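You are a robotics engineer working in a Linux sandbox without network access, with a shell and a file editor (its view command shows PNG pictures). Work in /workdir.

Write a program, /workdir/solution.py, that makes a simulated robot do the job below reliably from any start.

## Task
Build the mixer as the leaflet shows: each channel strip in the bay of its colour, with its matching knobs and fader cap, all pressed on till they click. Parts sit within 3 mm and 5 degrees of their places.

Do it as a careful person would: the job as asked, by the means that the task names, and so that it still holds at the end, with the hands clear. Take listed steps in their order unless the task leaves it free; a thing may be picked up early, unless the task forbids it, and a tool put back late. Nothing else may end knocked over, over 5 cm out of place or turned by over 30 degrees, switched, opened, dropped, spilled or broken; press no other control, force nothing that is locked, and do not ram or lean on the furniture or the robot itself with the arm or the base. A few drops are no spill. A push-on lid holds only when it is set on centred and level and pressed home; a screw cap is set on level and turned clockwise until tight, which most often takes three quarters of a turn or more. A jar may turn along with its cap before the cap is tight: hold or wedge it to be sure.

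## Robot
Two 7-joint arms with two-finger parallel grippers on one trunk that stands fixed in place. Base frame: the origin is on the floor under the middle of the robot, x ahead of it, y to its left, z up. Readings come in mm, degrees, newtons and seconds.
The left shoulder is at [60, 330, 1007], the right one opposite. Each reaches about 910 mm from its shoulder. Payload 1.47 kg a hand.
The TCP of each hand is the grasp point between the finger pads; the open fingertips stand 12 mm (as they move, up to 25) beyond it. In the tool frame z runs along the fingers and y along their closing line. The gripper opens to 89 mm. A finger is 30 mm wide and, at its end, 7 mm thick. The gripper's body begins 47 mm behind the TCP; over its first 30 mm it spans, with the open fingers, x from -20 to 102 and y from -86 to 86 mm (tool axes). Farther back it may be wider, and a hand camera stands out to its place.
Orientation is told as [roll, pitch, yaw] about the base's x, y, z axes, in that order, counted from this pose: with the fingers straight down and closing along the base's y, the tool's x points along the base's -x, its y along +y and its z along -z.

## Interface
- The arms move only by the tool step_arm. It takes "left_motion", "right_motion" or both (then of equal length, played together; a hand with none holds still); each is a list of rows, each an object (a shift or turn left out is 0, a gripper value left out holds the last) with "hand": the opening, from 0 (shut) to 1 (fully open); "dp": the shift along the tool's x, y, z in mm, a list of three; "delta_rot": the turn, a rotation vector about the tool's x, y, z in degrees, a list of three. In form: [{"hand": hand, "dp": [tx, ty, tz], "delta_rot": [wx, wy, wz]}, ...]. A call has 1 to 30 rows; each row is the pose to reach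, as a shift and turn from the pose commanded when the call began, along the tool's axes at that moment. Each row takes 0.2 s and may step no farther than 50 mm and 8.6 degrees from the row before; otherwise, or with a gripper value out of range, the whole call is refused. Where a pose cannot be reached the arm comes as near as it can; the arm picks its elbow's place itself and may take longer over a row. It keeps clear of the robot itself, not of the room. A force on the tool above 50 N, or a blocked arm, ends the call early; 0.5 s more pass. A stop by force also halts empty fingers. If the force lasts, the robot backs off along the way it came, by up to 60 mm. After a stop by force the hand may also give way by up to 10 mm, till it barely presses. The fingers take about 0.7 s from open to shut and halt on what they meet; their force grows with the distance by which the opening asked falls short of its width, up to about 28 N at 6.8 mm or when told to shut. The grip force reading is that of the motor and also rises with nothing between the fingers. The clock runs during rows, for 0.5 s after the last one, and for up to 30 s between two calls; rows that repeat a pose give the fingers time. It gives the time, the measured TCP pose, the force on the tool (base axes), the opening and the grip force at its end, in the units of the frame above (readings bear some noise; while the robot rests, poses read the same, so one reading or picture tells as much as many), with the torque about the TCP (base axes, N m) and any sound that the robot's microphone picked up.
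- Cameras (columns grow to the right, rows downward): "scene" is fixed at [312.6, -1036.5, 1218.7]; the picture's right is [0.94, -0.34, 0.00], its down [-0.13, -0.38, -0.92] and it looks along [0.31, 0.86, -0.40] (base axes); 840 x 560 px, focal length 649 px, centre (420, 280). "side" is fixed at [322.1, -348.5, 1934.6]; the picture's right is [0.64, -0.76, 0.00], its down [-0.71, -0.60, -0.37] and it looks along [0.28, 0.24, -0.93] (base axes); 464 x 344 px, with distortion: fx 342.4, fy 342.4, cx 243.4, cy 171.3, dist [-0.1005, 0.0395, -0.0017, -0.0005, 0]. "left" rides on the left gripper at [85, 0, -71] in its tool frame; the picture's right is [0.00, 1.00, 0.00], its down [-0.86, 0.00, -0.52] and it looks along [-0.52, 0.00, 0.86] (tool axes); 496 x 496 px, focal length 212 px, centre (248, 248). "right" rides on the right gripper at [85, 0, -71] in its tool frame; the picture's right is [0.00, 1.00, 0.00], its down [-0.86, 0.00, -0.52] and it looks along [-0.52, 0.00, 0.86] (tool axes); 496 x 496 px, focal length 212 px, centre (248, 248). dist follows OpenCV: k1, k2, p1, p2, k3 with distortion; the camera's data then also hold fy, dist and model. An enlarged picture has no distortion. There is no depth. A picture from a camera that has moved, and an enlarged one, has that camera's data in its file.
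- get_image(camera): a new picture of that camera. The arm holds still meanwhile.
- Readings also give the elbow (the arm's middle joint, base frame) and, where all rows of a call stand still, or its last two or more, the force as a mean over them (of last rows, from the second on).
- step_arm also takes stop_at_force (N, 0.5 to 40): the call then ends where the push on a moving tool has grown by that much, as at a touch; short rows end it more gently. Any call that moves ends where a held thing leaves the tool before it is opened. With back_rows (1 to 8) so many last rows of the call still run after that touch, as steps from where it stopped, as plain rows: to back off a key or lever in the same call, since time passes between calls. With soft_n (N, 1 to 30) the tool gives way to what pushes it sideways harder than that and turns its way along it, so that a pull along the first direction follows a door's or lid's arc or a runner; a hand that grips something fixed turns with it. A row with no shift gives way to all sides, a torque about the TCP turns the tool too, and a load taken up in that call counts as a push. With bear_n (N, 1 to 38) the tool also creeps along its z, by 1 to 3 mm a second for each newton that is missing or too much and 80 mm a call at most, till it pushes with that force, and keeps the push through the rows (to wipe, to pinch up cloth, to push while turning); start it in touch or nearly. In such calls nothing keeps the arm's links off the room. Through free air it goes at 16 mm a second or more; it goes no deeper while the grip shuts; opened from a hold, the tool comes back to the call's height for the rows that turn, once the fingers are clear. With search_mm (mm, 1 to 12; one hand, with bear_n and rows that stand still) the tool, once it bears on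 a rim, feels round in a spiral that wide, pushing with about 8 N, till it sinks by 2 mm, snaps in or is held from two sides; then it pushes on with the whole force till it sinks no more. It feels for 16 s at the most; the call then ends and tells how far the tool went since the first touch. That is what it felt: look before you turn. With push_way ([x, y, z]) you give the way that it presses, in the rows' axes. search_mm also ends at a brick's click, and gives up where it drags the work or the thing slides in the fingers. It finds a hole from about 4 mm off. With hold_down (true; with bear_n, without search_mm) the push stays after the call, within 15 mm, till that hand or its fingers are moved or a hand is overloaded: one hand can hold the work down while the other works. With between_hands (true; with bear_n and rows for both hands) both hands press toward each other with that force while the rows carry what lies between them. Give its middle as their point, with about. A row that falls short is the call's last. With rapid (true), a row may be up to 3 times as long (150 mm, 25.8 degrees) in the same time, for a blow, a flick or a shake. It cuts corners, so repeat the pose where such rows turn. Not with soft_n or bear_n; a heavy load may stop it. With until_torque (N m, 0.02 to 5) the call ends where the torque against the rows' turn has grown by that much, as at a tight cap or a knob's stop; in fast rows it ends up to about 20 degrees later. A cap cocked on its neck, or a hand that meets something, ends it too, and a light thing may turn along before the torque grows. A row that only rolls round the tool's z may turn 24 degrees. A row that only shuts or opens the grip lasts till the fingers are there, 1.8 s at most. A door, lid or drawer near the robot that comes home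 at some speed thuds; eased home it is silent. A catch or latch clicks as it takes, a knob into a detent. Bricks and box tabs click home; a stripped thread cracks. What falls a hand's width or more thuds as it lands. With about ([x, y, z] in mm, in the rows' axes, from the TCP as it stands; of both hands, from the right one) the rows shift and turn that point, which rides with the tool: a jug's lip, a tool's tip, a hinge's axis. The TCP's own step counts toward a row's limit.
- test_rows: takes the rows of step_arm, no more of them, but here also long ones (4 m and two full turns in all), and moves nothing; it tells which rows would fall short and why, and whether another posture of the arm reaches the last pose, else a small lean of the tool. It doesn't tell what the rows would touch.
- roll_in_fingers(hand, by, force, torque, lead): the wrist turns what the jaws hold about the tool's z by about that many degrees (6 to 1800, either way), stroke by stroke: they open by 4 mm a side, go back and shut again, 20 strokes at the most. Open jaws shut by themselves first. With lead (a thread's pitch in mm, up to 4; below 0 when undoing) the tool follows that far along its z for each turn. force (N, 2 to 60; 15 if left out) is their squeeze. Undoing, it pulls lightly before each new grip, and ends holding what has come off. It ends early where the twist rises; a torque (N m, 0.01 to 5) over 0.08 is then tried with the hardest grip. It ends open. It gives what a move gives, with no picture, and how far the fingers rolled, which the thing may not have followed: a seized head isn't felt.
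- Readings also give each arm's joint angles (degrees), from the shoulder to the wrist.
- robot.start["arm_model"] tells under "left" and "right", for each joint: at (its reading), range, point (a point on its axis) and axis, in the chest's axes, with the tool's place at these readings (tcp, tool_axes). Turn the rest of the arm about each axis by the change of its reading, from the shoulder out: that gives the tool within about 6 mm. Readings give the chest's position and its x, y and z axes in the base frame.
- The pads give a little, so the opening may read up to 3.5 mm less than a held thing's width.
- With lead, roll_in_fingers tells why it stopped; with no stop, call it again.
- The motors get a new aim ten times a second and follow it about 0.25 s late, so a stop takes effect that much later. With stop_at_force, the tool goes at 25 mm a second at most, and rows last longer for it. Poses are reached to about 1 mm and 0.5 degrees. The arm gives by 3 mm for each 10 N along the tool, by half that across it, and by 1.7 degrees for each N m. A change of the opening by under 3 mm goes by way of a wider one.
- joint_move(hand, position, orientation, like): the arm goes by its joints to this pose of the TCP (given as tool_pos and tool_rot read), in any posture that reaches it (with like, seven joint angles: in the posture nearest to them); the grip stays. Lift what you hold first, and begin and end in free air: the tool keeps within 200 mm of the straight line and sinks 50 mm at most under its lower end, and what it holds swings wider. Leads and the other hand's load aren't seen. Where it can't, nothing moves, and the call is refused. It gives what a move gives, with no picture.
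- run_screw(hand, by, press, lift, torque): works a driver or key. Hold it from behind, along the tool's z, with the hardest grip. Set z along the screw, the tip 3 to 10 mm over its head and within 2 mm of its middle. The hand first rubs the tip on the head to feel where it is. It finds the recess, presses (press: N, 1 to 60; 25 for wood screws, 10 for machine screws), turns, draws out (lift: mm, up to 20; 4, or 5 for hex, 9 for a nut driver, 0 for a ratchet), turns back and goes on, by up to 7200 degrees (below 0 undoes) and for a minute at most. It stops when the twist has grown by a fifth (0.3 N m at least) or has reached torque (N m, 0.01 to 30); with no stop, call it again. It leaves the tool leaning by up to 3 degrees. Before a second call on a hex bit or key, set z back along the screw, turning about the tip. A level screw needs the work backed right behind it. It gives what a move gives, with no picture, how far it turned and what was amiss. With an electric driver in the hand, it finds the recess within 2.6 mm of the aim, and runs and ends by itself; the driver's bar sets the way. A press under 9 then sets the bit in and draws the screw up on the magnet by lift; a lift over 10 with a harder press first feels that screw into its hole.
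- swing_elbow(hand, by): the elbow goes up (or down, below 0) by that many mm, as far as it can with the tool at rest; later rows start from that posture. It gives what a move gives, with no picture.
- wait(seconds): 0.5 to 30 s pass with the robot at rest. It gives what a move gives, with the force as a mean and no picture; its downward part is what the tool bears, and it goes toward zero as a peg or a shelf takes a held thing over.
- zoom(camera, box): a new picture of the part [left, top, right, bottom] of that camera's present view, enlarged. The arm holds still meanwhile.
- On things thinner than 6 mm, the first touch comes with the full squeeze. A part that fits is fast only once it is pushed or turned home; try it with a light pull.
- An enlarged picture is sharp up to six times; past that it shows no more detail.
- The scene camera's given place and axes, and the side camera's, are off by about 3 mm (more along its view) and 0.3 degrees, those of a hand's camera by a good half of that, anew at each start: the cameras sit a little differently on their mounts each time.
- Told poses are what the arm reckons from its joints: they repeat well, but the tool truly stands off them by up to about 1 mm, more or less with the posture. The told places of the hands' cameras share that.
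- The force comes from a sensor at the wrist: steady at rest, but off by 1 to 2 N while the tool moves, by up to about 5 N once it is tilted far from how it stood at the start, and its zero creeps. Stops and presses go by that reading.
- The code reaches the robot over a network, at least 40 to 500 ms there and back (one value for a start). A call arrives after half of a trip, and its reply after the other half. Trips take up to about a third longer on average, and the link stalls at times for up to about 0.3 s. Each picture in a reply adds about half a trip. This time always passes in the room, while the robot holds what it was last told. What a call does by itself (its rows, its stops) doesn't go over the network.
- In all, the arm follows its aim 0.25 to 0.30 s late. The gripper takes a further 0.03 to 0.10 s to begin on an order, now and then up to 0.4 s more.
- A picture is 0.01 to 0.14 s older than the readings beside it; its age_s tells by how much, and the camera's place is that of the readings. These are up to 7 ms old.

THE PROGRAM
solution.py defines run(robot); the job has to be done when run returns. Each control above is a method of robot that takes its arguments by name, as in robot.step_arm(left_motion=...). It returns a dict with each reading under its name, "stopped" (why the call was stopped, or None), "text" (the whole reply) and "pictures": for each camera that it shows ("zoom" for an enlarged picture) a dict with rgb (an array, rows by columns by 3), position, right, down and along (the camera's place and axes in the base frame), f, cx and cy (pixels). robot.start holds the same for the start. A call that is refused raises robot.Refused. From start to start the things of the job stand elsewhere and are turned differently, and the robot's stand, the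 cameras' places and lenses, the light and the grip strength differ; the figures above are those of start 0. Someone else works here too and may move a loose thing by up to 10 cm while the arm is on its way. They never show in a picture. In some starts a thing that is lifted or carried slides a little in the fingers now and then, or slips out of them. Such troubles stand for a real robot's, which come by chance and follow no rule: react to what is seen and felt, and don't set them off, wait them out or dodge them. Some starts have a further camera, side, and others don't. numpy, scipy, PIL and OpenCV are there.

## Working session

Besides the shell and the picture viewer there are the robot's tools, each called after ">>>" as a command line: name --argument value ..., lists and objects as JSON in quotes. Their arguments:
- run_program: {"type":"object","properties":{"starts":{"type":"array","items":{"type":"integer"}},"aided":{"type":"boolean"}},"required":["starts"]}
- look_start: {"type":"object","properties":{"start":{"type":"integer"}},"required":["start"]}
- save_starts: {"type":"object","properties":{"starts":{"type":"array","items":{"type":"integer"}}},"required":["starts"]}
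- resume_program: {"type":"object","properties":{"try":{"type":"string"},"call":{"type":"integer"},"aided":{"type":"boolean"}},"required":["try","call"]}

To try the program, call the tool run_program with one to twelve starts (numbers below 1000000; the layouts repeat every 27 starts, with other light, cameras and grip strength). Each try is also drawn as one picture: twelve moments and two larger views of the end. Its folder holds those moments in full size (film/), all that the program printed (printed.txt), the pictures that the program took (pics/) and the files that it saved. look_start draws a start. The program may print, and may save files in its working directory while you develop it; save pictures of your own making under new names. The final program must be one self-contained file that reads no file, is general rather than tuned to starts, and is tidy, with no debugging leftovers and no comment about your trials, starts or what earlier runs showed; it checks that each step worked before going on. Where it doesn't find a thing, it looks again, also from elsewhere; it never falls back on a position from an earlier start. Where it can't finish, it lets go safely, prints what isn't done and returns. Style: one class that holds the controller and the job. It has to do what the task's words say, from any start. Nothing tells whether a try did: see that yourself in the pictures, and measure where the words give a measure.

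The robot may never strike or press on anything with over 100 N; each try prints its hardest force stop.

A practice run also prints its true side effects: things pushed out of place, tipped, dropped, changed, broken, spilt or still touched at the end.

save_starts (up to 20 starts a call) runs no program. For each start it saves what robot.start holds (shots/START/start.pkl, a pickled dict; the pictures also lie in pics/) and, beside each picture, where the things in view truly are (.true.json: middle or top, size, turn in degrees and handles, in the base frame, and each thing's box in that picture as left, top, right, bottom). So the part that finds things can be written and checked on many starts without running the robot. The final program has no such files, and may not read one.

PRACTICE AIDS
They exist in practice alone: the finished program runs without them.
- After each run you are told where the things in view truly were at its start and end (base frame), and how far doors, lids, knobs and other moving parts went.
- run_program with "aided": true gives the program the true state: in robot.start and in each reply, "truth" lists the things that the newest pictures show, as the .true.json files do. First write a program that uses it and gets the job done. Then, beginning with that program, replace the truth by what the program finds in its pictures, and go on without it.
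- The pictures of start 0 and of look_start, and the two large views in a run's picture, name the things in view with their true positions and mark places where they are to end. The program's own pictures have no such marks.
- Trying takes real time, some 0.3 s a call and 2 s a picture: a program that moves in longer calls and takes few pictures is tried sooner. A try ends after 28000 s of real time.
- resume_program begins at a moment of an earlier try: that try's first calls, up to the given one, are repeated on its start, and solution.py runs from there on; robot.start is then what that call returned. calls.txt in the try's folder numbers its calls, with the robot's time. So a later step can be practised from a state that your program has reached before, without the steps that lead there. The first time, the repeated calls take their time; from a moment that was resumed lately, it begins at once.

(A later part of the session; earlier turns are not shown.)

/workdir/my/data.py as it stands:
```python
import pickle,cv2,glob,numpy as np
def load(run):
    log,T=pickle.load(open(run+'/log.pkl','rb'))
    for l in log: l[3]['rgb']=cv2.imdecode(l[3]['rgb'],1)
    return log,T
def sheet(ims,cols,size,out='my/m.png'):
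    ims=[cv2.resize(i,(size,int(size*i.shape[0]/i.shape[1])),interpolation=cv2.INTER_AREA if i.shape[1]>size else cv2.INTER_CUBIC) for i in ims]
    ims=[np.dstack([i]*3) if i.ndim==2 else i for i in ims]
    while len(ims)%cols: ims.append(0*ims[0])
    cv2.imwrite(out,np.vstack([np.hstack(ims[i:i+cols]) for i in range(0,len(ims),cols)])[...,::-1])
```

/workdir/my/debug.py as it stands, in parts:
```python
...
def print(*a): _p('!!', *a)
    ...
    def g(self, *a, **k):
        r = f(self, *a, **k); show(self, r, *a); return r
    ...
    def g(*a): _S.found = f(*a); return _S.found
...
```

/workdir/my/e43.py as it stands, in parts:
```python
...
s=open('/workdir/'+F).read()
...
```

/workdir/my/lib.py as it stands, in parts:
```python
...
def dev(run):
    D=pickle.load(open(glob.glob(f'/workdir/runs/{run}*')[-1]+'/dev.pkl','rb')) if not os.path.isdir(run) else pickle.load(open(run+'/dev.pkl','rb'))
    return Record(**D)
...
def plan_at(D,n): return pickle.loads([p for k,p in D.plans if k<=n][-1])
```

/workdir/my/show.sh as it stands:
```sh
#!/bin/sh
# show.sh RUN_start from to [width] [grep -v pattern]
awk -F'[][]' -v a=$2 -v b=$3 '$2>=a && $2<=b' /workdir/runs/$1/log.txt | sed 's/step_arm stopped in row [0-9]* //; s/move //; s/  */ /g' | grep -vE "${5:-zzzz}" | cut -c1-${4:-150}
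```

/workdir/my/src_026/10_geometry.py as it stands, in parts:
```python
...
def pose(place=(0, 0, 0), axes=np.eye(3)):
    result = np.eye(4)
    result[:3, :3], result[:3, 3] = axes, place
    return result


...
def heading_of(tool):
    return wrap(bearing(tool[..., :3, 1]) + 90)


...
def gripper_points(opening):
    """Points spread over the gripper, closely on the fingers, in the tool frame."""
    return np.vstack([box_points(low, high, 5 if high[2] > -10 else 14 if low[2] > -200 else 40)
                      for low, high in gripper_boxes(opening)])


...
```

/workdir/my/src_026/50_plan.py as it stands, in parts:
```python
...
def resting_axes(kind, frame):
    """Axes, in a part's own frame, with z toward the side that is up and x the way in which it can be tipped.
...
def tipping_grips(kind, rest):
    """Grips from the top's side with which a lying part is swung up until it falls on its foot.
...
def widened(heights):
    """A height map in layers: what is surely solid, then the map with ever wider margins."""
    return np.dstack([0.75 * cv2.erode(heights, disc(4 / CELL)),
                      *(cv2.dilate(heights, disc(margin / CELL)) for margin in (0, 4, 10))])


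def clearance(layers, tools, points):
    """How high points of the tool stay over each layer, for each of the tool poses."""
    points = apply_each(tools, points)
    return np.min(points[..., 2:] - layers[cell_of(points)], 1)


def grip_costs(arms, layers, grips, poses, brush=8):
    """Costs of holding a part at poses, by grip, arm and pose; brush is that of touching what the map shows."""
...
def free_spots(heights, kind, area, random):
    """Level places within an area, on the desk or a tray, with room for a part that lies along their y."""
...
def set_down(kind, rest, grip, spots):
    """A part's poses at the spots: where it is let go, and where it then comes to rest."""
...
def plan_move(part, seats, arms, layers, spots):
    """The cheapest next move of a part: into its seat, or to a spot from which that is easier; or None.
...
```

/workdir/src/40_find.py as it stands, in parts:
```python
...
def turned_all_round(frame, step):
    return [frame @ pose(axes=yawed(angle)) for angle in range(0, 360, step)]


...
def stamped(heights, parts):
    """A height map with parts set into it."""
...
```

```bash
cd /workdir; sh my/show.sh 026_start489 786 1130 175 'pointer|fit |TOUCH|lower err|heard|press|lift err' | head -50; echo; sh my/show.sh 026_start488 632 660 190 'pointer'; sh my/show.sh 026_start488 740 905 190 'pointer' | head -70
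```

```text
[786] !! STRESS drop over green cap [701.7 -91.2 86.8] in frame [-29.7 -41. 46.1]
[786] !! green fader cap: the part is not in the fingers as it should be
[794] inspect green [701.6 -91.2 51. ] q 0.56 s3 None
[809] inspect green [ 754.1 -118.7 54.5] q 0.87 s19 cap [ 753.5 -118.7 54.5] [-141. -0.3 -157.5]
[809] PLAN green fader cap t 1261.0 left [ 753.5 -118.7 54.5] h-68 t69 open 36 sw 0 -> [589.4 -81.4 0. ] cost 41.9
[809] RAKE green cap [ 22. -68.6 13.7] left h-60 t60 r0 open 0 way [-79.2 -45.7 0. ] z 30 cost 16.7
[817] rise err [ 0. 0.3 -0.3] F [-1.9, -0.7, -0.6]
[826] inspect green [ 674.3 -165.4 54.5] q 0.00 s0 None
[841] inspect green [ 753.5 -121.7 54.5] q 0.86 s17 cap [ 754.3 -120.8 51.4] [179.8 0.5 26.1]
[841] PLAN green fader cap t 1317.7 left [ 754.3 -120.8 51.4] h-64 t45 open 36 sw 0 -> [598.6 -95.8 0. ] cost 37.4
[868] inspect green [598.6 -95.8 6.5] q 0.86 s20 cap [599.4 -95.6 6.9] [178.3 -0.7 -96.2]
[868] PLAN green fader cap t 1360.2 right [599.4 -95.6 6.9] h-6 t53 open 36 sw 70 -> [ 573.2 -280. 8. ] cost 22.3
[879] REFUSED joint_it found no way there; nothing moved
[892] inspect green [ 573.2 -280. 15. ] q 0.85 s23 cap [ 572.3 -283.8 15.2] [ 90.2 0.2 -178.8]
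[892] PLAN green fader cap t 1398.7 right [ 572.3 -283.8 15.2] h1 t30 open 25 sw 0 -> [ 627.3 -293.8 8. ] cost 16.0
[912] inspect green [ 627.3 -293.8 15. ] q 0.88 s22 cap [ 627.7 -293.6 15.2] [ 90.1 0.3 -141.2]
[912] PLAN green fader cap t 1428.3 right [ 627.7 -293.6 15.2] h-51 t30 open 36 sw 0 -> [ 606. -283.3 8. ] cost 15.9
[933] inspect green [ 606. -283.3 15. ] q 0.86 s23 cap [ 605.8 -284.2 15. ] [ 90. 0.3 -71.5]
[933] PLAN green fader cap t 1459.2 right [ 605.8 -284.2 15. ] h18 t30 open 36 sw 0 -> [ 583.5 -294. 8. ] cost 15.9
[954] inspect green [ 583.5 -294. 15. ] q 0.86 s21 cap [ 583.2 -294.9 14.9] [ 90.3 -0.1 -118.1]
[954] PLAN green fader cap t 1492.8 right [ 583.2 -294.9 14.9] h-28 t30 open 36 sw 0 -> [ 600.1 -303.8 8. ] cost 15.9
[975] inspect green [ 600.1 -303.8 15. ] q 0.81 s21 cap [ 600.5 -304.7 15.4] [ 89.7 0.3 -74.9]
[975] PLAN blue fader cap t 1523.6 right [ 658.3 -324.5 14.8] h51 t30 open 26 sw 0 -> SEAT h0 t30 cost 0.8
[995] put_on err [ 0.1 -0.3 -1.8] F [-4.7, -3.1, 11.3]
[997] rise err [ 0.2 0. -10.6] F [0.6, -0.8, -0.7]
[1005] PLAN white fader cap t 1575.7 right [ 707.2 -601.8 6.4] h-26 t30 open 26 sw 0 -> SEAT h0 t30 cost 0.8
[1024] put_on err [-0.4 0.2 -1.4] F [-7.6, -3.0, 12.3]
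[1026] rise err [ 0. 0.2 -9.4] F [0.8, -0.8, -0.7]
[1026] PLAN green fader cap t 1606.0 right [ 600.5 -304.7 15.4] h15 t30 open 36 sw 0 -> [ 622.3 -299.6 8. ] cost 15.9
[1046] inspect green [ 622.3 -299.6 15. ] q 0.85 s21 cap [ 622.2 -300.2 15.3] [ 88.7 -0. -29.4]
[1046] PLAN green fader cap t 1635.5 right [ 622.2 -300.2 15.3] h61 t29 open 36 sw 0 -> [ 625.1 -314.4 8. ] cost 15.9
[1065] inspect green [ 625.1 -314.4 15. ] q 0.84 s20 cap [ 626. -314.6 15.2] [ 89.8 0. -35.6]
[1065] PLAN green fader cap t 1664.1 right [ 626. -314.6 15.2] h54 t30 open 36 sw 0 -> [ 609.1 -293.2 8. ] cost 15.9
[1086] inspect green [ 609.1 -293.2 15. ] q 0.84 s21 cap [ 610.4 -294.5 15. ] [ 90.1 0. -106.2]
[1086] PLAN green fader cap t 1697.8 right [ 610.4 -294.5 15. ] h-16 t30 open 36 sw 0 -> [ 627. -319.8 8. ] cost 15.9
[1107] inspect green [ 627. -319.8 15. ] q 0.82 s19 cap [ 627.3 -320.4 15.4] [ 89.9 0.1 -61.1]
[1107] PLAN green fader cap t 1730.2 right [ 627.3 -320.4 15.4] h29 t30 open 36 sw 0 -> [ 625.5 -320.1 8. ] cost 15.8
[1125] !! Not done: green fader cap.
[1125] END INCOMPLETE clicks 23-4 t 1758.8 pics 189

[635] fit pick_up q0.74 s13 d [ 0.7 -0.5 -0.1] [-0.5 -0.4 -0.3] at [ 759. -378.2 6.9]
[641] step_arm | right hand out of reach, approached as far as the arm can: row 13 (row 13: joint 7 at its end (1 is at the shoulder); short by 2.0 mm and 5.0 degrees) F [0.2, -0.3, 0.5] w 1
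[641] !! green front knob: the right arm did not get there
[657] inspect green [ 663. -349.3 16.5] q 0.94 s35 knob [ 663.7 -344.9 16.3] [ 0. -0. 73.9]
[657] PLAN green front knob t 1055.9 right [ 663.7 -344.9 16.3] h59 t30 open 28 sw 0 -> SEAT h-15 t30 cost 0.8
[742] (right hand): TOUCH | heard: snap F [0.1, 0.2, 0.9] w 15.2
[742] press put_on err [0.1 0. 6.9] F [0.1, 0.2, 0.9]
[745] fit straighten q0.82 s27 d [ 0.3 0. -0.1] [-0.1 -0.1 1.1] at [ 762.3 -185.3 55.1]
[745] PLAN red fader cap t 1194.0 right [ 735.5 -348.3 11.6] h33 t28 open 36 sw 0 -> SEAT h90 t52 cost 7.4
[751] fit pick_up q0.33 s-3 d [ 2.3 -0.1 -0.1] [-0.3 -0.2 0.3] at [ 737.8 -348.4 11.5]
[751] !! red fader cap: the part is no longer where it was
[758] inspect red [ 735.5 -348.3 11.6] q 0.88 s25 cap [ 738.4 -346.4 11.1] [ 15.2 -16.5 140.1]
[758] PLAN red fader cap t 1213.6 right [ 738.4 -346.4 11.1] h-36 t27 open 20 sw 0 -> SEAT h0 t45 cost 9.0
[762] fit pick_up q0.87 s16 d [ 0.2 -0.3 0.2] [-0.1 -0. 0.2] at [ 738.7 -346.7 11.2]
[764] (right hand): TOUCH | F [-2.0, 0.6, 2.3] w 20.5
[764] lower err [ 8.4 1.4 21.7] F [-2.0, 0.6, 2.3]
[764] !! red fader cap: the fingers met something
[772] inspect red [ 738.7 -346.7 11.2] q 0.87 s24 cap [ 738.5 -346.3 11.1] [ 15.1 -16.1 140.1]
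[772] PLAN red fader cap t 1235.4 right [ 738.5 -346.3 11.1] h-36 t27 open 20 sw 0 -> SEAT h0 t45 cost 13.0
[772] RAKE red cap [ 5.3 -245. -30. ] right h60 t60 r0 open 8 way [ 0. 72.9 0. ] z 26 cost 14.4
[777] lower err [-0. 0.4 0.3] F [-0.1, 0.0, 0.8]
[778] lower err [-0.6 0.3 -0.3] F [0.1, -0.3, 0.7]
[779] rise err [-0.3 0.4 -0.1] F [0.1, 0.1, 0.0]
[785] inspect red [ 737.9 -272.9 11.1] q 0.59 s6 None
[800] inspect red [ 758.6 -314.5 14. ] q 0.79 s17 cap [ 760.1 -315. 7.2] [ 89.8 -0.1 114.2]
[800] PLAN red fader cap t 1288.1 None
[800] RAKE red cap [ 26.9 -213.7 -33.9] right h60 t54 r20 open 8 way [ -0. -180. 0.] z 24 cost 25.5
[805] (right hand): TOUCH | F [0.0, -0.1, 1.5] w 8.9
[805] lower err [ 0. -0.4 10.1] F [0.0, -0.1, 1.5]
[805] !! red fader cap: the fingers met something
[814] inspect red [ 760.1 -315. 7.2] q 0.83 s19 cap [ 760.3 -315. 7. ] [ 89.9 -0.1 114.3]
[814] PLAN red fader cap t 1319.5 None
[814] RAKE red cap [ 27.1 -213.8 -34.1] right h60 t54 r20 open 8 way [ -0. -180. 0.] z 24 cost 26.1
[819] (right hand): TOUCH | F [-0.1, 0.3, 0.9] w 8.9
[819] lower err [-0.3 0.3 9.1] F [-0.1, 0.3, 0.9]
[819] !! red fader cap: the fingers met something
[828] inspect red [ 760.3 -315. 7. ] q 0.83 s18 cap [ 760.3 -314.9 6.5] [ 89.9 -0.1 114.4]
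[828] PLAN red fader cap t 1349.8 None
[828] RAKE red cap [ 27.1 -213.7 -34.6] right h60 t54 r20 open 8 way [ -0. -180. 0.] z 24 cost 30.1
[833] (right hand): TOUCH | F [-0.4, -0.6, 1.3] w 8.9
[833] lower err [ 0.1 -0.4 10.6] F [-0.4, -0.6, 1.3]
[833] !! red fader cap: the fingers met something
[842] inspect red [ 760.3 -314.9 6.5] q 0.84 s19 cap [ 760.2 -315.1 6.9] [ 89.9 -0. 114.4]
[842] PLAN red fader cap t 1380.2 None
[842] RAKE red cap [ 26.9 -213.9 -34.1] right h60 t54 r20 open 8 way [ -0. -180. 0.] z 24 cost 34.1
[847] (right hand): TOUCH | F [0.1, 0.0, 1.2] w 8.9
[847] lower err [0.2 0.1 9.4] F [0.1, 0.0, 1.2]
[847] !! red fader cap: the fingers met something
[856] inspect red [ 760.2 -315.1 6.9] q 0.81 s18 cap [ 760.1 -314.8 6.7] [ 89.9 0. 114.3]
[856] PLAN red fader cap t 1410.9 None
[856] RAKE red cap [ 26.9 -213.6 -34.3] right h60 t54 r20 open 8 way [ -0. -180. 0.] z 24 cost 38.1
[861] (right hand): TOUCH | F [-0.3, -0.2, 1.3] w 8.9
[861] lower err [-0.1 -0. 3.5] F [-0.3, -0.2, 1.3]
[862] step_arm | right hand out of reach, approached as far as the arm can: row 6 (row 6: the arm is stretched; short by 11.0 mm and 0.0 degrees) F [0.2, -0.2, 2.3] w 7.3
[862] lower err [ -2. 134.1 1.2] F [0.2, -0.2, 2.3]
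[863] !! red fader cap: the right arm did not get there
[864] rise err [-0.1 9.3 0.2] F [-0.1, -0.4, 0.9]
[872] inspect red [ 758. -360.7 6.7] q 0.87 s20 cap [ 760.6 -361.7 6.6] [ 89.5 -0. 130.9]
[872] PLAN yellow fader cap t 1449.2 right [ 515.1 -496.9 6.7] h-79 t30 open 26 sw 0 -> SEAT h0 t30 cost 0.0
[876] fit pick_up q0.80 s19 d [ 0.6 -0.2 0.2] [-0. 0.3 -0.3] at [ 515.7 -497.1 6.9]
[886] fit measure_held q0.91 s18 d [-0.4 -1.2 -0.3] [ 0. -0.2 -0. ] at [ 700.7 -102.3 83.2]
[886] fit sight q0.88 s87 d [ 1.6 2.6 -0.1] [-0.1 0. 0.6] at [734.5 -98.7 41.2]
[890] (right hand): TOUCH | F [0.2, 0.2, 1.9] w 14.5
[890] press put_on err [0. 0.1 7.4] F [0.2, 0.2, 1.9]
[891] step_arm | heard: snap F [-5.7, -3.0, 11.7] w 13.9
[891] put_on err [-0.4 -0.1 -1.1] F [-5.7, -3.0, 11.7]
[893] rise err [ 0.3 0.1 -9.5] F [0.5, -0.2, 0.9]
[893] PLAN green fader cap t 1484.8 right [ 602.7 -235. 6.3] h69 t30 open 26 sw 0 -> SEAT h1 t30 cost 0.0
[898] fit pick_up q0.66 s12 d [-0.3 -0.4 0.2] [0. 0. 0.2] at [ 602.4 -235.4 6.5]
```

```bash
cd /workdir/my; cat > t63.py <<'E'
from lib import *
D=dev('026_start489')
for n in (892,933,1026):
    frame,seats,loose,seat,plan=plan_at(D,n); part=plan.part; arms=D.arms
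    for a in arms: a.failed=[]
    S=[Record(kind=s.kind,colour=s.colour,pose=frame.pose@s.offset) for s in seats if s.done]
    hs=stamped(D.clutter.astype(np.float32),[frame,*S,*[l for l in loose if l is not part]]); L=widened(hs); spots=free_spots(hs,'cap',D.area,np.random.default_rng(0))
    rest=resting_axes('cap',part.pose); g=tipping_grips('cap',rest)[0]; T=part.pose@g.tool
    print(n,rest.tolist(),'h%.0f t%.0f'%(heading_of(T),np.degrees(np.arcsin(T[2,0]))),grip_costs(arms,L,[g],part.pose[None]).ravel(),clearance(L,T[None],gripper_points(g.opening)))
    rel,land=set_down('cap',rest,g,spots); c=grip_costs(arms,L,[g],rel); print('  released',c.min(2),land[0,2,2],clearance(L,rel[[c[0,1].argmin()]]@g.tool,gripper_points(g.opening)))
    p=plan_move(part,np.array(turned_all_round(frame.pose@seat.offset,180)),arms,L,spots); print('  ',p.grip.swing,p.cost)
E
python t63.py; grep -h "PLAN.*sw 7" ../runs/02[356]*/log.txt | grep cap | cut -c1-160
```

```text
892 [[0.0, -1.0, -0.0], [0.0, -0.0, 1.0], [-1.0, -0.0, -0.0]] h-89 t55 [31.74  0.54] [[5.97 3.97 3.97 3.97]]
  released [[8.92 8.92]] 1.0 [[2.61 0.61 0.61 0.61]]
   70 15.346875383542091
933 [[0.0, -1.0, -0.0], [0.0, 0.0, 1.0], [-1.0, -0.0, 0.0]] h18 t55 [70.06  0.  ] [[5.77 3.77 3.77 3.77]]
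  released [[8.92 8.92]] 1.0 [[2.61 0.61 0.61 0.61]]
   70 14.760349737017895
1026 [[0.0, -1.0, -0.0], [0.0, 0.0, 1.0], [-1.0, -0.0, 0.0]] h15 t55 [70.53  0.  ] [[6.16 4.16 4.16 4.16]]
  released [[8.92 8.92]] 0.9999999999999999 [[2.61 0.61 0.61 0.61]]
   70 14.797720363573164
[652] PLAN green fader cap t 1013.5 right [ 646.3 -404.2   14.7] h-20 t55 open 36 sw 70 -> [ 639.6 -384.7    8. ] cost 14.8
[666] PLAN yellow fader cap t 990.5 right [ 599.8 -336.1    7.4] h9 t55 open 36 sw 70 -> [ 644.9 -364.2    8. ] cost 15.0
[773] PLAN white fader cap t 1328.1 right [584.1 -84.1   6.7] h-8 t56 open 36 sw 70 -> [ 629.  -287.2    8. ] cost 14.6
[977] PLAN red fader cap t 1662.6 left [711.6  61.4  52.1] h-90 t56 open 36 sw 70 -> [662.2 155.7   8. ] cost 15.2
[992] PLAN red fader cap t 1652.5 right [ 677.6 -392.7   14.4] h-26 t55 open 36 sw 70 -> [ 636.1 -392.2    8. ] cost 14.1
[868] PLAN green fader cap t 1360.2 right [599.4 -95.6   6.9] h-6 t53 open 36 sw 70 -> [ 573.2 -280.     8. ] cost 22.3
[829] PLAN green fader cap t 1370.9 right [ 591.3 -462.8    7.4] h-22 t55 open 36 sw 70 -> [ 637.1 -467.4    8. ] cost 15.7
[945] PLAN yellow fader cap t 1728.0 left [652.5 -19.1   7.8] h-62 t55 open 36 sw 70 -> [677.7 155.    8. ] cost 15.5
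[802] PLAN red fader cap t 1360.0 left [655.2  59.6   6.2] h-2 t54 open 36 sw 70 -> [669.1 173.1   8. ] cost 22.1
[824] PLAN red fader cap t 1393.9 left [668.9 168.2  15. ] h-109 t55 open 36 sw 70 -> [634.9 174.    8. ] cost 15.6
[837] PLAN yellow fader cap t 1411.5 right [ 597.6 -339.     6.7] h9 t55 open 36 sw 70 -> [ 650.2 -324.5    8. ] cost 15.0
[932] PLAN green fader cap t 1573.5 left [648.2 -73.7  11.5] h-21 t55 open 26 sw 70 -> [633.1 164.6   8. ] cost 15.1
```

```bash
cd /workdir; ls; grep -n "def " src/50_plan.py; cat my/t63.py
```

```text
my
pics
runs
shots
solution.py
src
start0
5:def resting_axes(kind, frame):
20:def make_grip(axes, corner, tilt, width, play, cost, swing=0):
27:def plain_grips(kind, rest):
45:def tipping_grips(kind, rest):
55:def ramp(value, easy, limit):
60:def reach_cost(arm, tools):
76:def widened(heights):
82:def clearance(layers, tools, points):
88:def grip_costs(arms, layers, grips, poses, brush=8):
100:def free_spots(heights, kind, area, random):
114:def set_down(kind, rest, grip, spots):
123:def plan_move(part, seats, arms, layers, spots):
127:    def priced(grips, poses):
130:    def best_few(grips, costs):
134:    def cheapest(grips, costs, goals, into_seat):
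168:def raking_ways(place, arms, layers, front):
189:def plan_rake(part, arms, layers, front):
from lib import *
D=dev('026_start489')
for n in (892,933,1026):
    frame,seats,loose,seat,plan=plan_at(D,n); part=plan.part; arms=D.arms
    for a in arms: a.failed=[]
    S=[Record(kind=s.kind,colour=s.colour,pose=frame.pose@s.offset) for s in seats if s.done]
    hs=stamped(D.clutter.astype(np.float32),[frame,*S,*[l for l in loose if l is not part]]); L=widened(hs); spots=free_spots(hs,'cap',D.area,np.random.default_rng(0))
    rest=resting_axes('cap',part.pose); g=tipping_grips('cap',rest)[0]; T=part.pose@g.tool
    print(n,rest.tolist(),'h%.0f t%.0f'%(heading_of(T),np.degrees(np.arcsin(T[2,0]))),grip_costs(arms,L,[g],part.pose[None]).ravel(),clearance(L,T[None],gripper_points(g.opening)))
    rel,land=set_down('cap',rest,g,spots); c=grip_costs(arms,L,[g],rel); print('  released',c.min(2),land[0,2,2],clearance(L,rel[[c[0,1].argmin()]]@g.tool,gripper_points(g.opening)))
    p=plan_move(part,np.array(turned_all_round(frame.pose@seat.offset,180)),arms,L,spots); print('  ',p.grip.swing,p.cost)
```

```bash
cd /workdir; cat src/50_plan.py
```

```text
# ---------------------------------------------------------------- planning

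def resting_axes(kind, frame):
    """Axes, in a part's own frame, with z toward the side that is up and x the way in which it can be tipped.

    That is toward its foot if it lies, and away from the robot if it is upside down."""
    up = frame[2, :3]
    if kind == 'knob' and abs(up[2]) < 0.71:
        top = unit(up * [1, 1, 0])
    else:
        top = np.sign(up) * np.eye(3)[np.abs(up * [1, 1.4 if kind == 'strip' else 1, 1]).argmax()]
    ahead = [0, 1, 0] if top[2] else [0, 0, -1]
    if top[2] < 0:
        ahead = unit(frame[0, :3] * [kind == 'knob', 1, 0])
    return np.column_stack([ahead, np.cross(top, ahead), top])


def make_grip(axes, corner, tilt, width, play, cost, swing=0):
    """A grip, in the part's frame, with the pads' lowest corner at corner; swing is how far it tips the part."""
    tool = axes @ aim(0, tilt)
    place = corner - tool @ [-np.copysign(16, tilt), 0, fingertip(width)]
    return Record(tool=pose(place, tool), width=width, opening=round(width + play), cost=cost, swing=swing)


def plain_grips(kind, rest):
    """Grips from above on a part that rests so."""
    middle, half = BODIES[kind]
    grips = []
    for heading in range(0, 360, 15 if kind == 'knob' and rest[2, 2] else 90):
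        axes = rest @ yawed(heading)
        _, across, up = np.sqrt(axes.T ** 2 @ np.square(half))
        round_sides = kind == 'knob' and abs(axes[2, 0]) > 0.5
        for tilt, lift, play in itertools.product((-30, -15, 0, 15, 30, 38, 45, 52, 60), (0, 3, 6), (12, 6)):
            if 2 * across < FULL_OPENING - 12 and not (round_sides and lift):
                back = np.copysign(1, tilt) * np.interp(abs(tilt), [0, 15, 30, 45, 60], [16, 9, 3.5, 0, -3.5])
                corner = middle + axes @ [-back, 0, max(-up, up - 17) + 3.5 + lift]
                cost = abs(tilt - 30) / 40 + (tilt < 0) + (tilt > 45)
                cost += (2.5 * lift / min(up, 8.5)) ** 2 + 3 * (play < 12)
                grips.append(make_grip(axes, corner, tilt, 2 * across, play, cost))
    return grips


def tipping_grips(kind, rest):
    """Grips from the top's side with which a lying part is swung up until it falls on its foot.

    A strip is taken by its fader lever and front shaft for that."""
    if kind == 'strip':
        return [make_grip(rest, [-10, 0, 0] + rest @ [-47, 0, -19.7], 38, 68, 12, 0, 75)] if rest[1, 2] else []
    _, across, up = np.sqrt(rest.T ** 2 @ np.square(BODIES[kind][1]))
    return [make_grip(rest, rest @ [-1, 0, 3.5 - up], 55, 2 * across, 12, 0, 70)]


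def ramp(value, easy, limit):
    excess = np.clip((value - easy) / (limit - easy), 0, None)
    return 1.5 * excess ** 2 + BARRED * (excess > 1)


def reach_cost(arm, tools):
    """Cost of tool poses for an arm: its stretch, a twisted wrist, reaching across the body, and past failures."""
    cost = 0
    for rise in (0, 90):
        way = tools[:, :3, 3] + [0, 0, rise] - WRIST_BACK * tools[:, :3, 2] - arm.points[0]
        along = np.sum(way * tools[:, :3, 2], 1)
        across = np.linalg.norm(np.cross(way, tools[:, :3, 2]), axis=1) - WRIST_ASIDE
        stretch = np.hypot(along, across)
        cost = np.maximum(cost, ramp(stretch, 575, WRIST_REACH) + 3 * (stretch > WRIST_REACH - 10))
    for failed in arm.failed:
        near = np.linalg.norm(tools[:, :3, 3] - failed[:3, 3], axis=1) < 25
        cost = cost + near * np.interp(np.sum(tools[:, :3, :3] * failed[:3, :3], (1, 2)), [2.5, 2.95], [0, 4])
    crossing = np.maximum(-arm.side * tools[:, 1, 3], -arm.side * (way[:, 1] + arm.points[0][1]))
    return cost + ramp(np.abs(wrap(heading_of(tools) - bearing(way))), 80, 140) + ramp(crossing, 60, 260)


def widened(heights):
    """A height map in layers: what is surely solid, then the map with ever wider margins."""
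    return np.dstack([0.75 * cv2.erode(heights, disc(4 / CELL)),
                      *(cv2.dilate(heights, disc(margin / CELL)) for margin in (0, 4, 10))])


def clearance(layers, tools, points):
    """How high points of the tool stay over each layer, for each of the tool poses."""
    points = apply_each(tools, points)
    return np.min(points[..., 2:] - layers[cell_of(points)], 1)


def grip_costs(arms, layers, grips, poses, brush=8):
    """Costs of holding a part at poses, by grip, arm and pose; brush is that of touching what the map shows."""
    table = np.zeros((len(grips), len(arms), len(poses)))
    for costs, grip in zip(table, grips):
        tools = poses @ grip.tool
        costs += [reach_cost(arm, tools) for arm in arms]
        near = costs.min(0) < 3 * BARRED
        gaps = clearance(layers, tools[near], gripper_points(grip.opening))
        costs[:, near] += np.clip((2 - gaps) / 2, 0, 1) @ [BARRED, brush, 4, 0.8] + np.clip(-gaps[:, 1], 0, 20) / 3
    return table


def free_spots(heights, kind, area, random):
    """Level places within an area, on the desk or a tray, with room for a part that lies along their y."""
    half = (27, 86) if kind == 'strip' else (26, 26)
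    footprint = box_points((-half[0], -half[1], 0), (half[0], half[1], 0), 6)
    spots = np.tile(np.eye(4), (20000, 1, 1))
    spots[:, :2, 3] = random.uniform(*area, (len(spots), 2))
    spots[:, :3, :3] = turn(np.outer(random.uniform(0, 360, len(spots)), [0, 0, 1]))
    points = apply_each(spots, footprint)
    under = heights[cell_of(points)]
    spots[:, 2, 3] = under.max(1)
    free = (np.ptp(under, axis=1) == 0) & (spots[:, 2, 3] <= TRAY) & (points[..., 0].min(1) > area[0][0])
    return spots[free][:200]


def set_down(kind, rest, grip, spots):
    """A part's poses at the spots: where it is let go, and where it then comes to rest."""
    poses = []
    for swing in (grip.swing, 90 * bool(grip.swing)):
        tipped = pose(axes=turn([0, swing, 0]) @ rest.T)
        poses.append(spots @ raised(tipped, -apply(tipped, solid_points(kind, 5))[:, 2].min()))
    return poses


def plan_move(part, seats, arms, layers, spots):
    """The cheapest next move of a part: into its seat, or to a spot from which that is easier; or None.

    seats are the poses that count as seated. The plan names the arm, the grip and the seat or spot."""
    def priced(grips, poses):
        return grip_costs(arms, layers, grips, poses) + np.array([grip.cost for grip in grips])[:, None, None]

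    def best_few(grips, costs):
        order = np.argsort(costs.min((1, 2)))[:30]
        return [grips[k] for k in order], costs[order].min(2, keepdims=True)

    def cheapest(grips, costs, goals, into_seat):
        grip, arm, goal = np.unravel_index(costs.argmin(), costs.shape)
        return Record(part=part, rest=rest, grip=grips[grip], arm=arms[arm], goal=goals[goal],
                      into_seat=into_seat, cost=costs.min())

    rest = resting_axes(part.kind, part.pose)
    upright = rest[2, 2] > 0
    plain, tipping = plain_grips(part.kind, rest), [] if upright else tipping_grips(part.kind, rest)
    mounting = plain if upright else plain_grips(part.kind, resting_axes(part.kind, pose()))
    seating = grip_costs(arms, layers, mounting, np.array([raised(seat, STRIP_DROP * (part.kind == 'strip'))
                                                           for seat in seats]))
    seating += np.array([5.0 * (part.kind == 'cap' and grip.width > 20) for grip in mounting])[:, None, None]
    plans = []
    if upright:
        plans.append(cheapest(plain, priced(plain, part.pose[None]) + seating, seats, True))
    if len(spots) and not (plans and plans[0].cost < REGRIP):
        mounting, seating = best_few(mounting, seating + np.array([grip.cost for grip in mounting])[:, None, None])
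        for grips in filter(None, (plain, tipping)):
            grips, taking = best_few(grips, priced(grips, part.pose[None]))
            released, landed = set_down(part.kind, rest, grips[0], spots)
            costs = taking + grip_costs(arms, layers, grips, released)
            tips_left = round(1 - landed[0, 2, 2])
            if tips_left:
                after = seating.min() + (0 if grips[0].swing or not tipping else priced(tipping, landed).min((0, 1)))
            else:
                after = (grip_costs(arms, layers, mounting, landed) + seating).min((0, 1))
            after = np.minimum(after, BARRED / 2 + np.log1p(after)) + 2 * REGRIP * tips_left
            carry = np.linalg.norm(spots[:, :3, 3] - part.pose[:3, 3], axis=1) / 300
            plans.append(cheapest(grips, np.where(costs < BARRED, costs + after + carry + REGRIP, np.inf),
                                  spots, False))
    plans = [plan for plan in plans if plan.cost < (BARRED if plan.into_seat else np.inf)]
    return min(plans, key=lambda plan: plan.cost, default=None)


def raking_ways(place, arms, layers, front):
    """Level shifts, with their costs, that take a part from a place over open ground to where it is easy to grip."""
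    ground = np.abs(layers[..., 1] - place[2]) < 6
    room = CELL * cv2.distanceTransform(ground.astype(np.uint8), cv2.DIST_L2, 5)
    ways = np.array([yawed(angle)[:, 0] * far for angle in range(0, 360, 10) for far in np.geomspace(15, 180, 12)])
    narrowest = room[cell_of(place + np.linspace(8 * unit(ways), ways, 40))].min(0)
    possible = (narrowest > 1) & (place[0] + ways[:, 0] > front)
    if not possible.any():
        return []
    ways, narrowest = ways[possible], narrowest[possible]
    grips = [make_grip(yawed(heading), [0, 0, 4], 38, 18, 12, 0) for heading in range(-60, 61, 30)]
    gripping = grip_costs(arms, layers, grips, np.array([pose(place + way) for way in ways])).min(1)
    costs = np.minimum(gripping, 15).mean(0) + np.minimum(gripping.min(0), 20) + np.clip(9 - narrowest, 0, None)
    costs += np.linalg.norm(ways, axis=1) / 35 + ways[:, 0] / 50
    best = []
    for k in np.argsort(costs):
        if all(np.linalg.norm(ways[k] - way) > 0.4 * np.linalg.norm(way) for way, _ in best):
            best.append((ways[k], costs[k]))
    return best[:12]


def plan_rake(part, arms, layers, front):
    """The best stroke with which the fingertips push a knob or cap out of a tight place, or None.

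    They come down behind it, or else bear on its top; a little open, they keep it from rolling aside."""
    heights = apply(part.pose, solid_points(part.kind, 5))[:, 2]
    place, own = np.append(part.pose[:2, 3], heights.min()), stamped(np.zeros(MAP_SHAPE, np.float32), [part])
    shapes = np.array(list(itertools.product(range(-60, 61, 20), (-20, 0, 20), (20, 35, 50, 60), (3, 9, 15),
                                             np.linspace(4, np.ptp(heights) - 5.5, 3))))
    strokes = []
    for (way, way_cost), opening in itertools.product(raking_ways(place, arms, layers, front), (0, 8)):
        tools = np.array([make_grip(yawed(heading) @ turn([roll, 0, 0]), place - behind * unit(way) + [0, 0, lift],
                                    tilt, opening, 0, 0).tool for heading, roll, tilt, behind, lift in shapes])
        overlap = np.clip(-clearance(own[..., None], tools, gripper_points(opening))[:, 0], 0, None)
        drawbacks = way_cost + 2 * (opening == 0) + np.abs(shapes[:, 1]) / 20 + shapes[:, 4] / 1.5 + overlap / 2
        steps = np.array([pose(shift) for shift in np.linspace(0, way, 2 + int(np.linalg.norm(way) / 12))])
        rakes = [Record(tool=tool, opening=opening) for tool in tools[overlap < 6]]
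        if rakes:
            costs = grip_costs(arms, layers, rakes, steps, BARRED).max(2)
            costs = np.where(costs < BARRED, costs + drawbacks[overlap < 6, None], np.inf)
            rake, arm = np.unravel_index(costs.argmin(), costs.shape)
            strokes.append(Record(**vars(rakes[rake]), part=part, arm=arms[arm], way=way, cost=costs.min()))
    return min((stroke for stroke in strokes if stroke.cost < np.inf), key=lambda stroke: stroke.cost, default=None)
```

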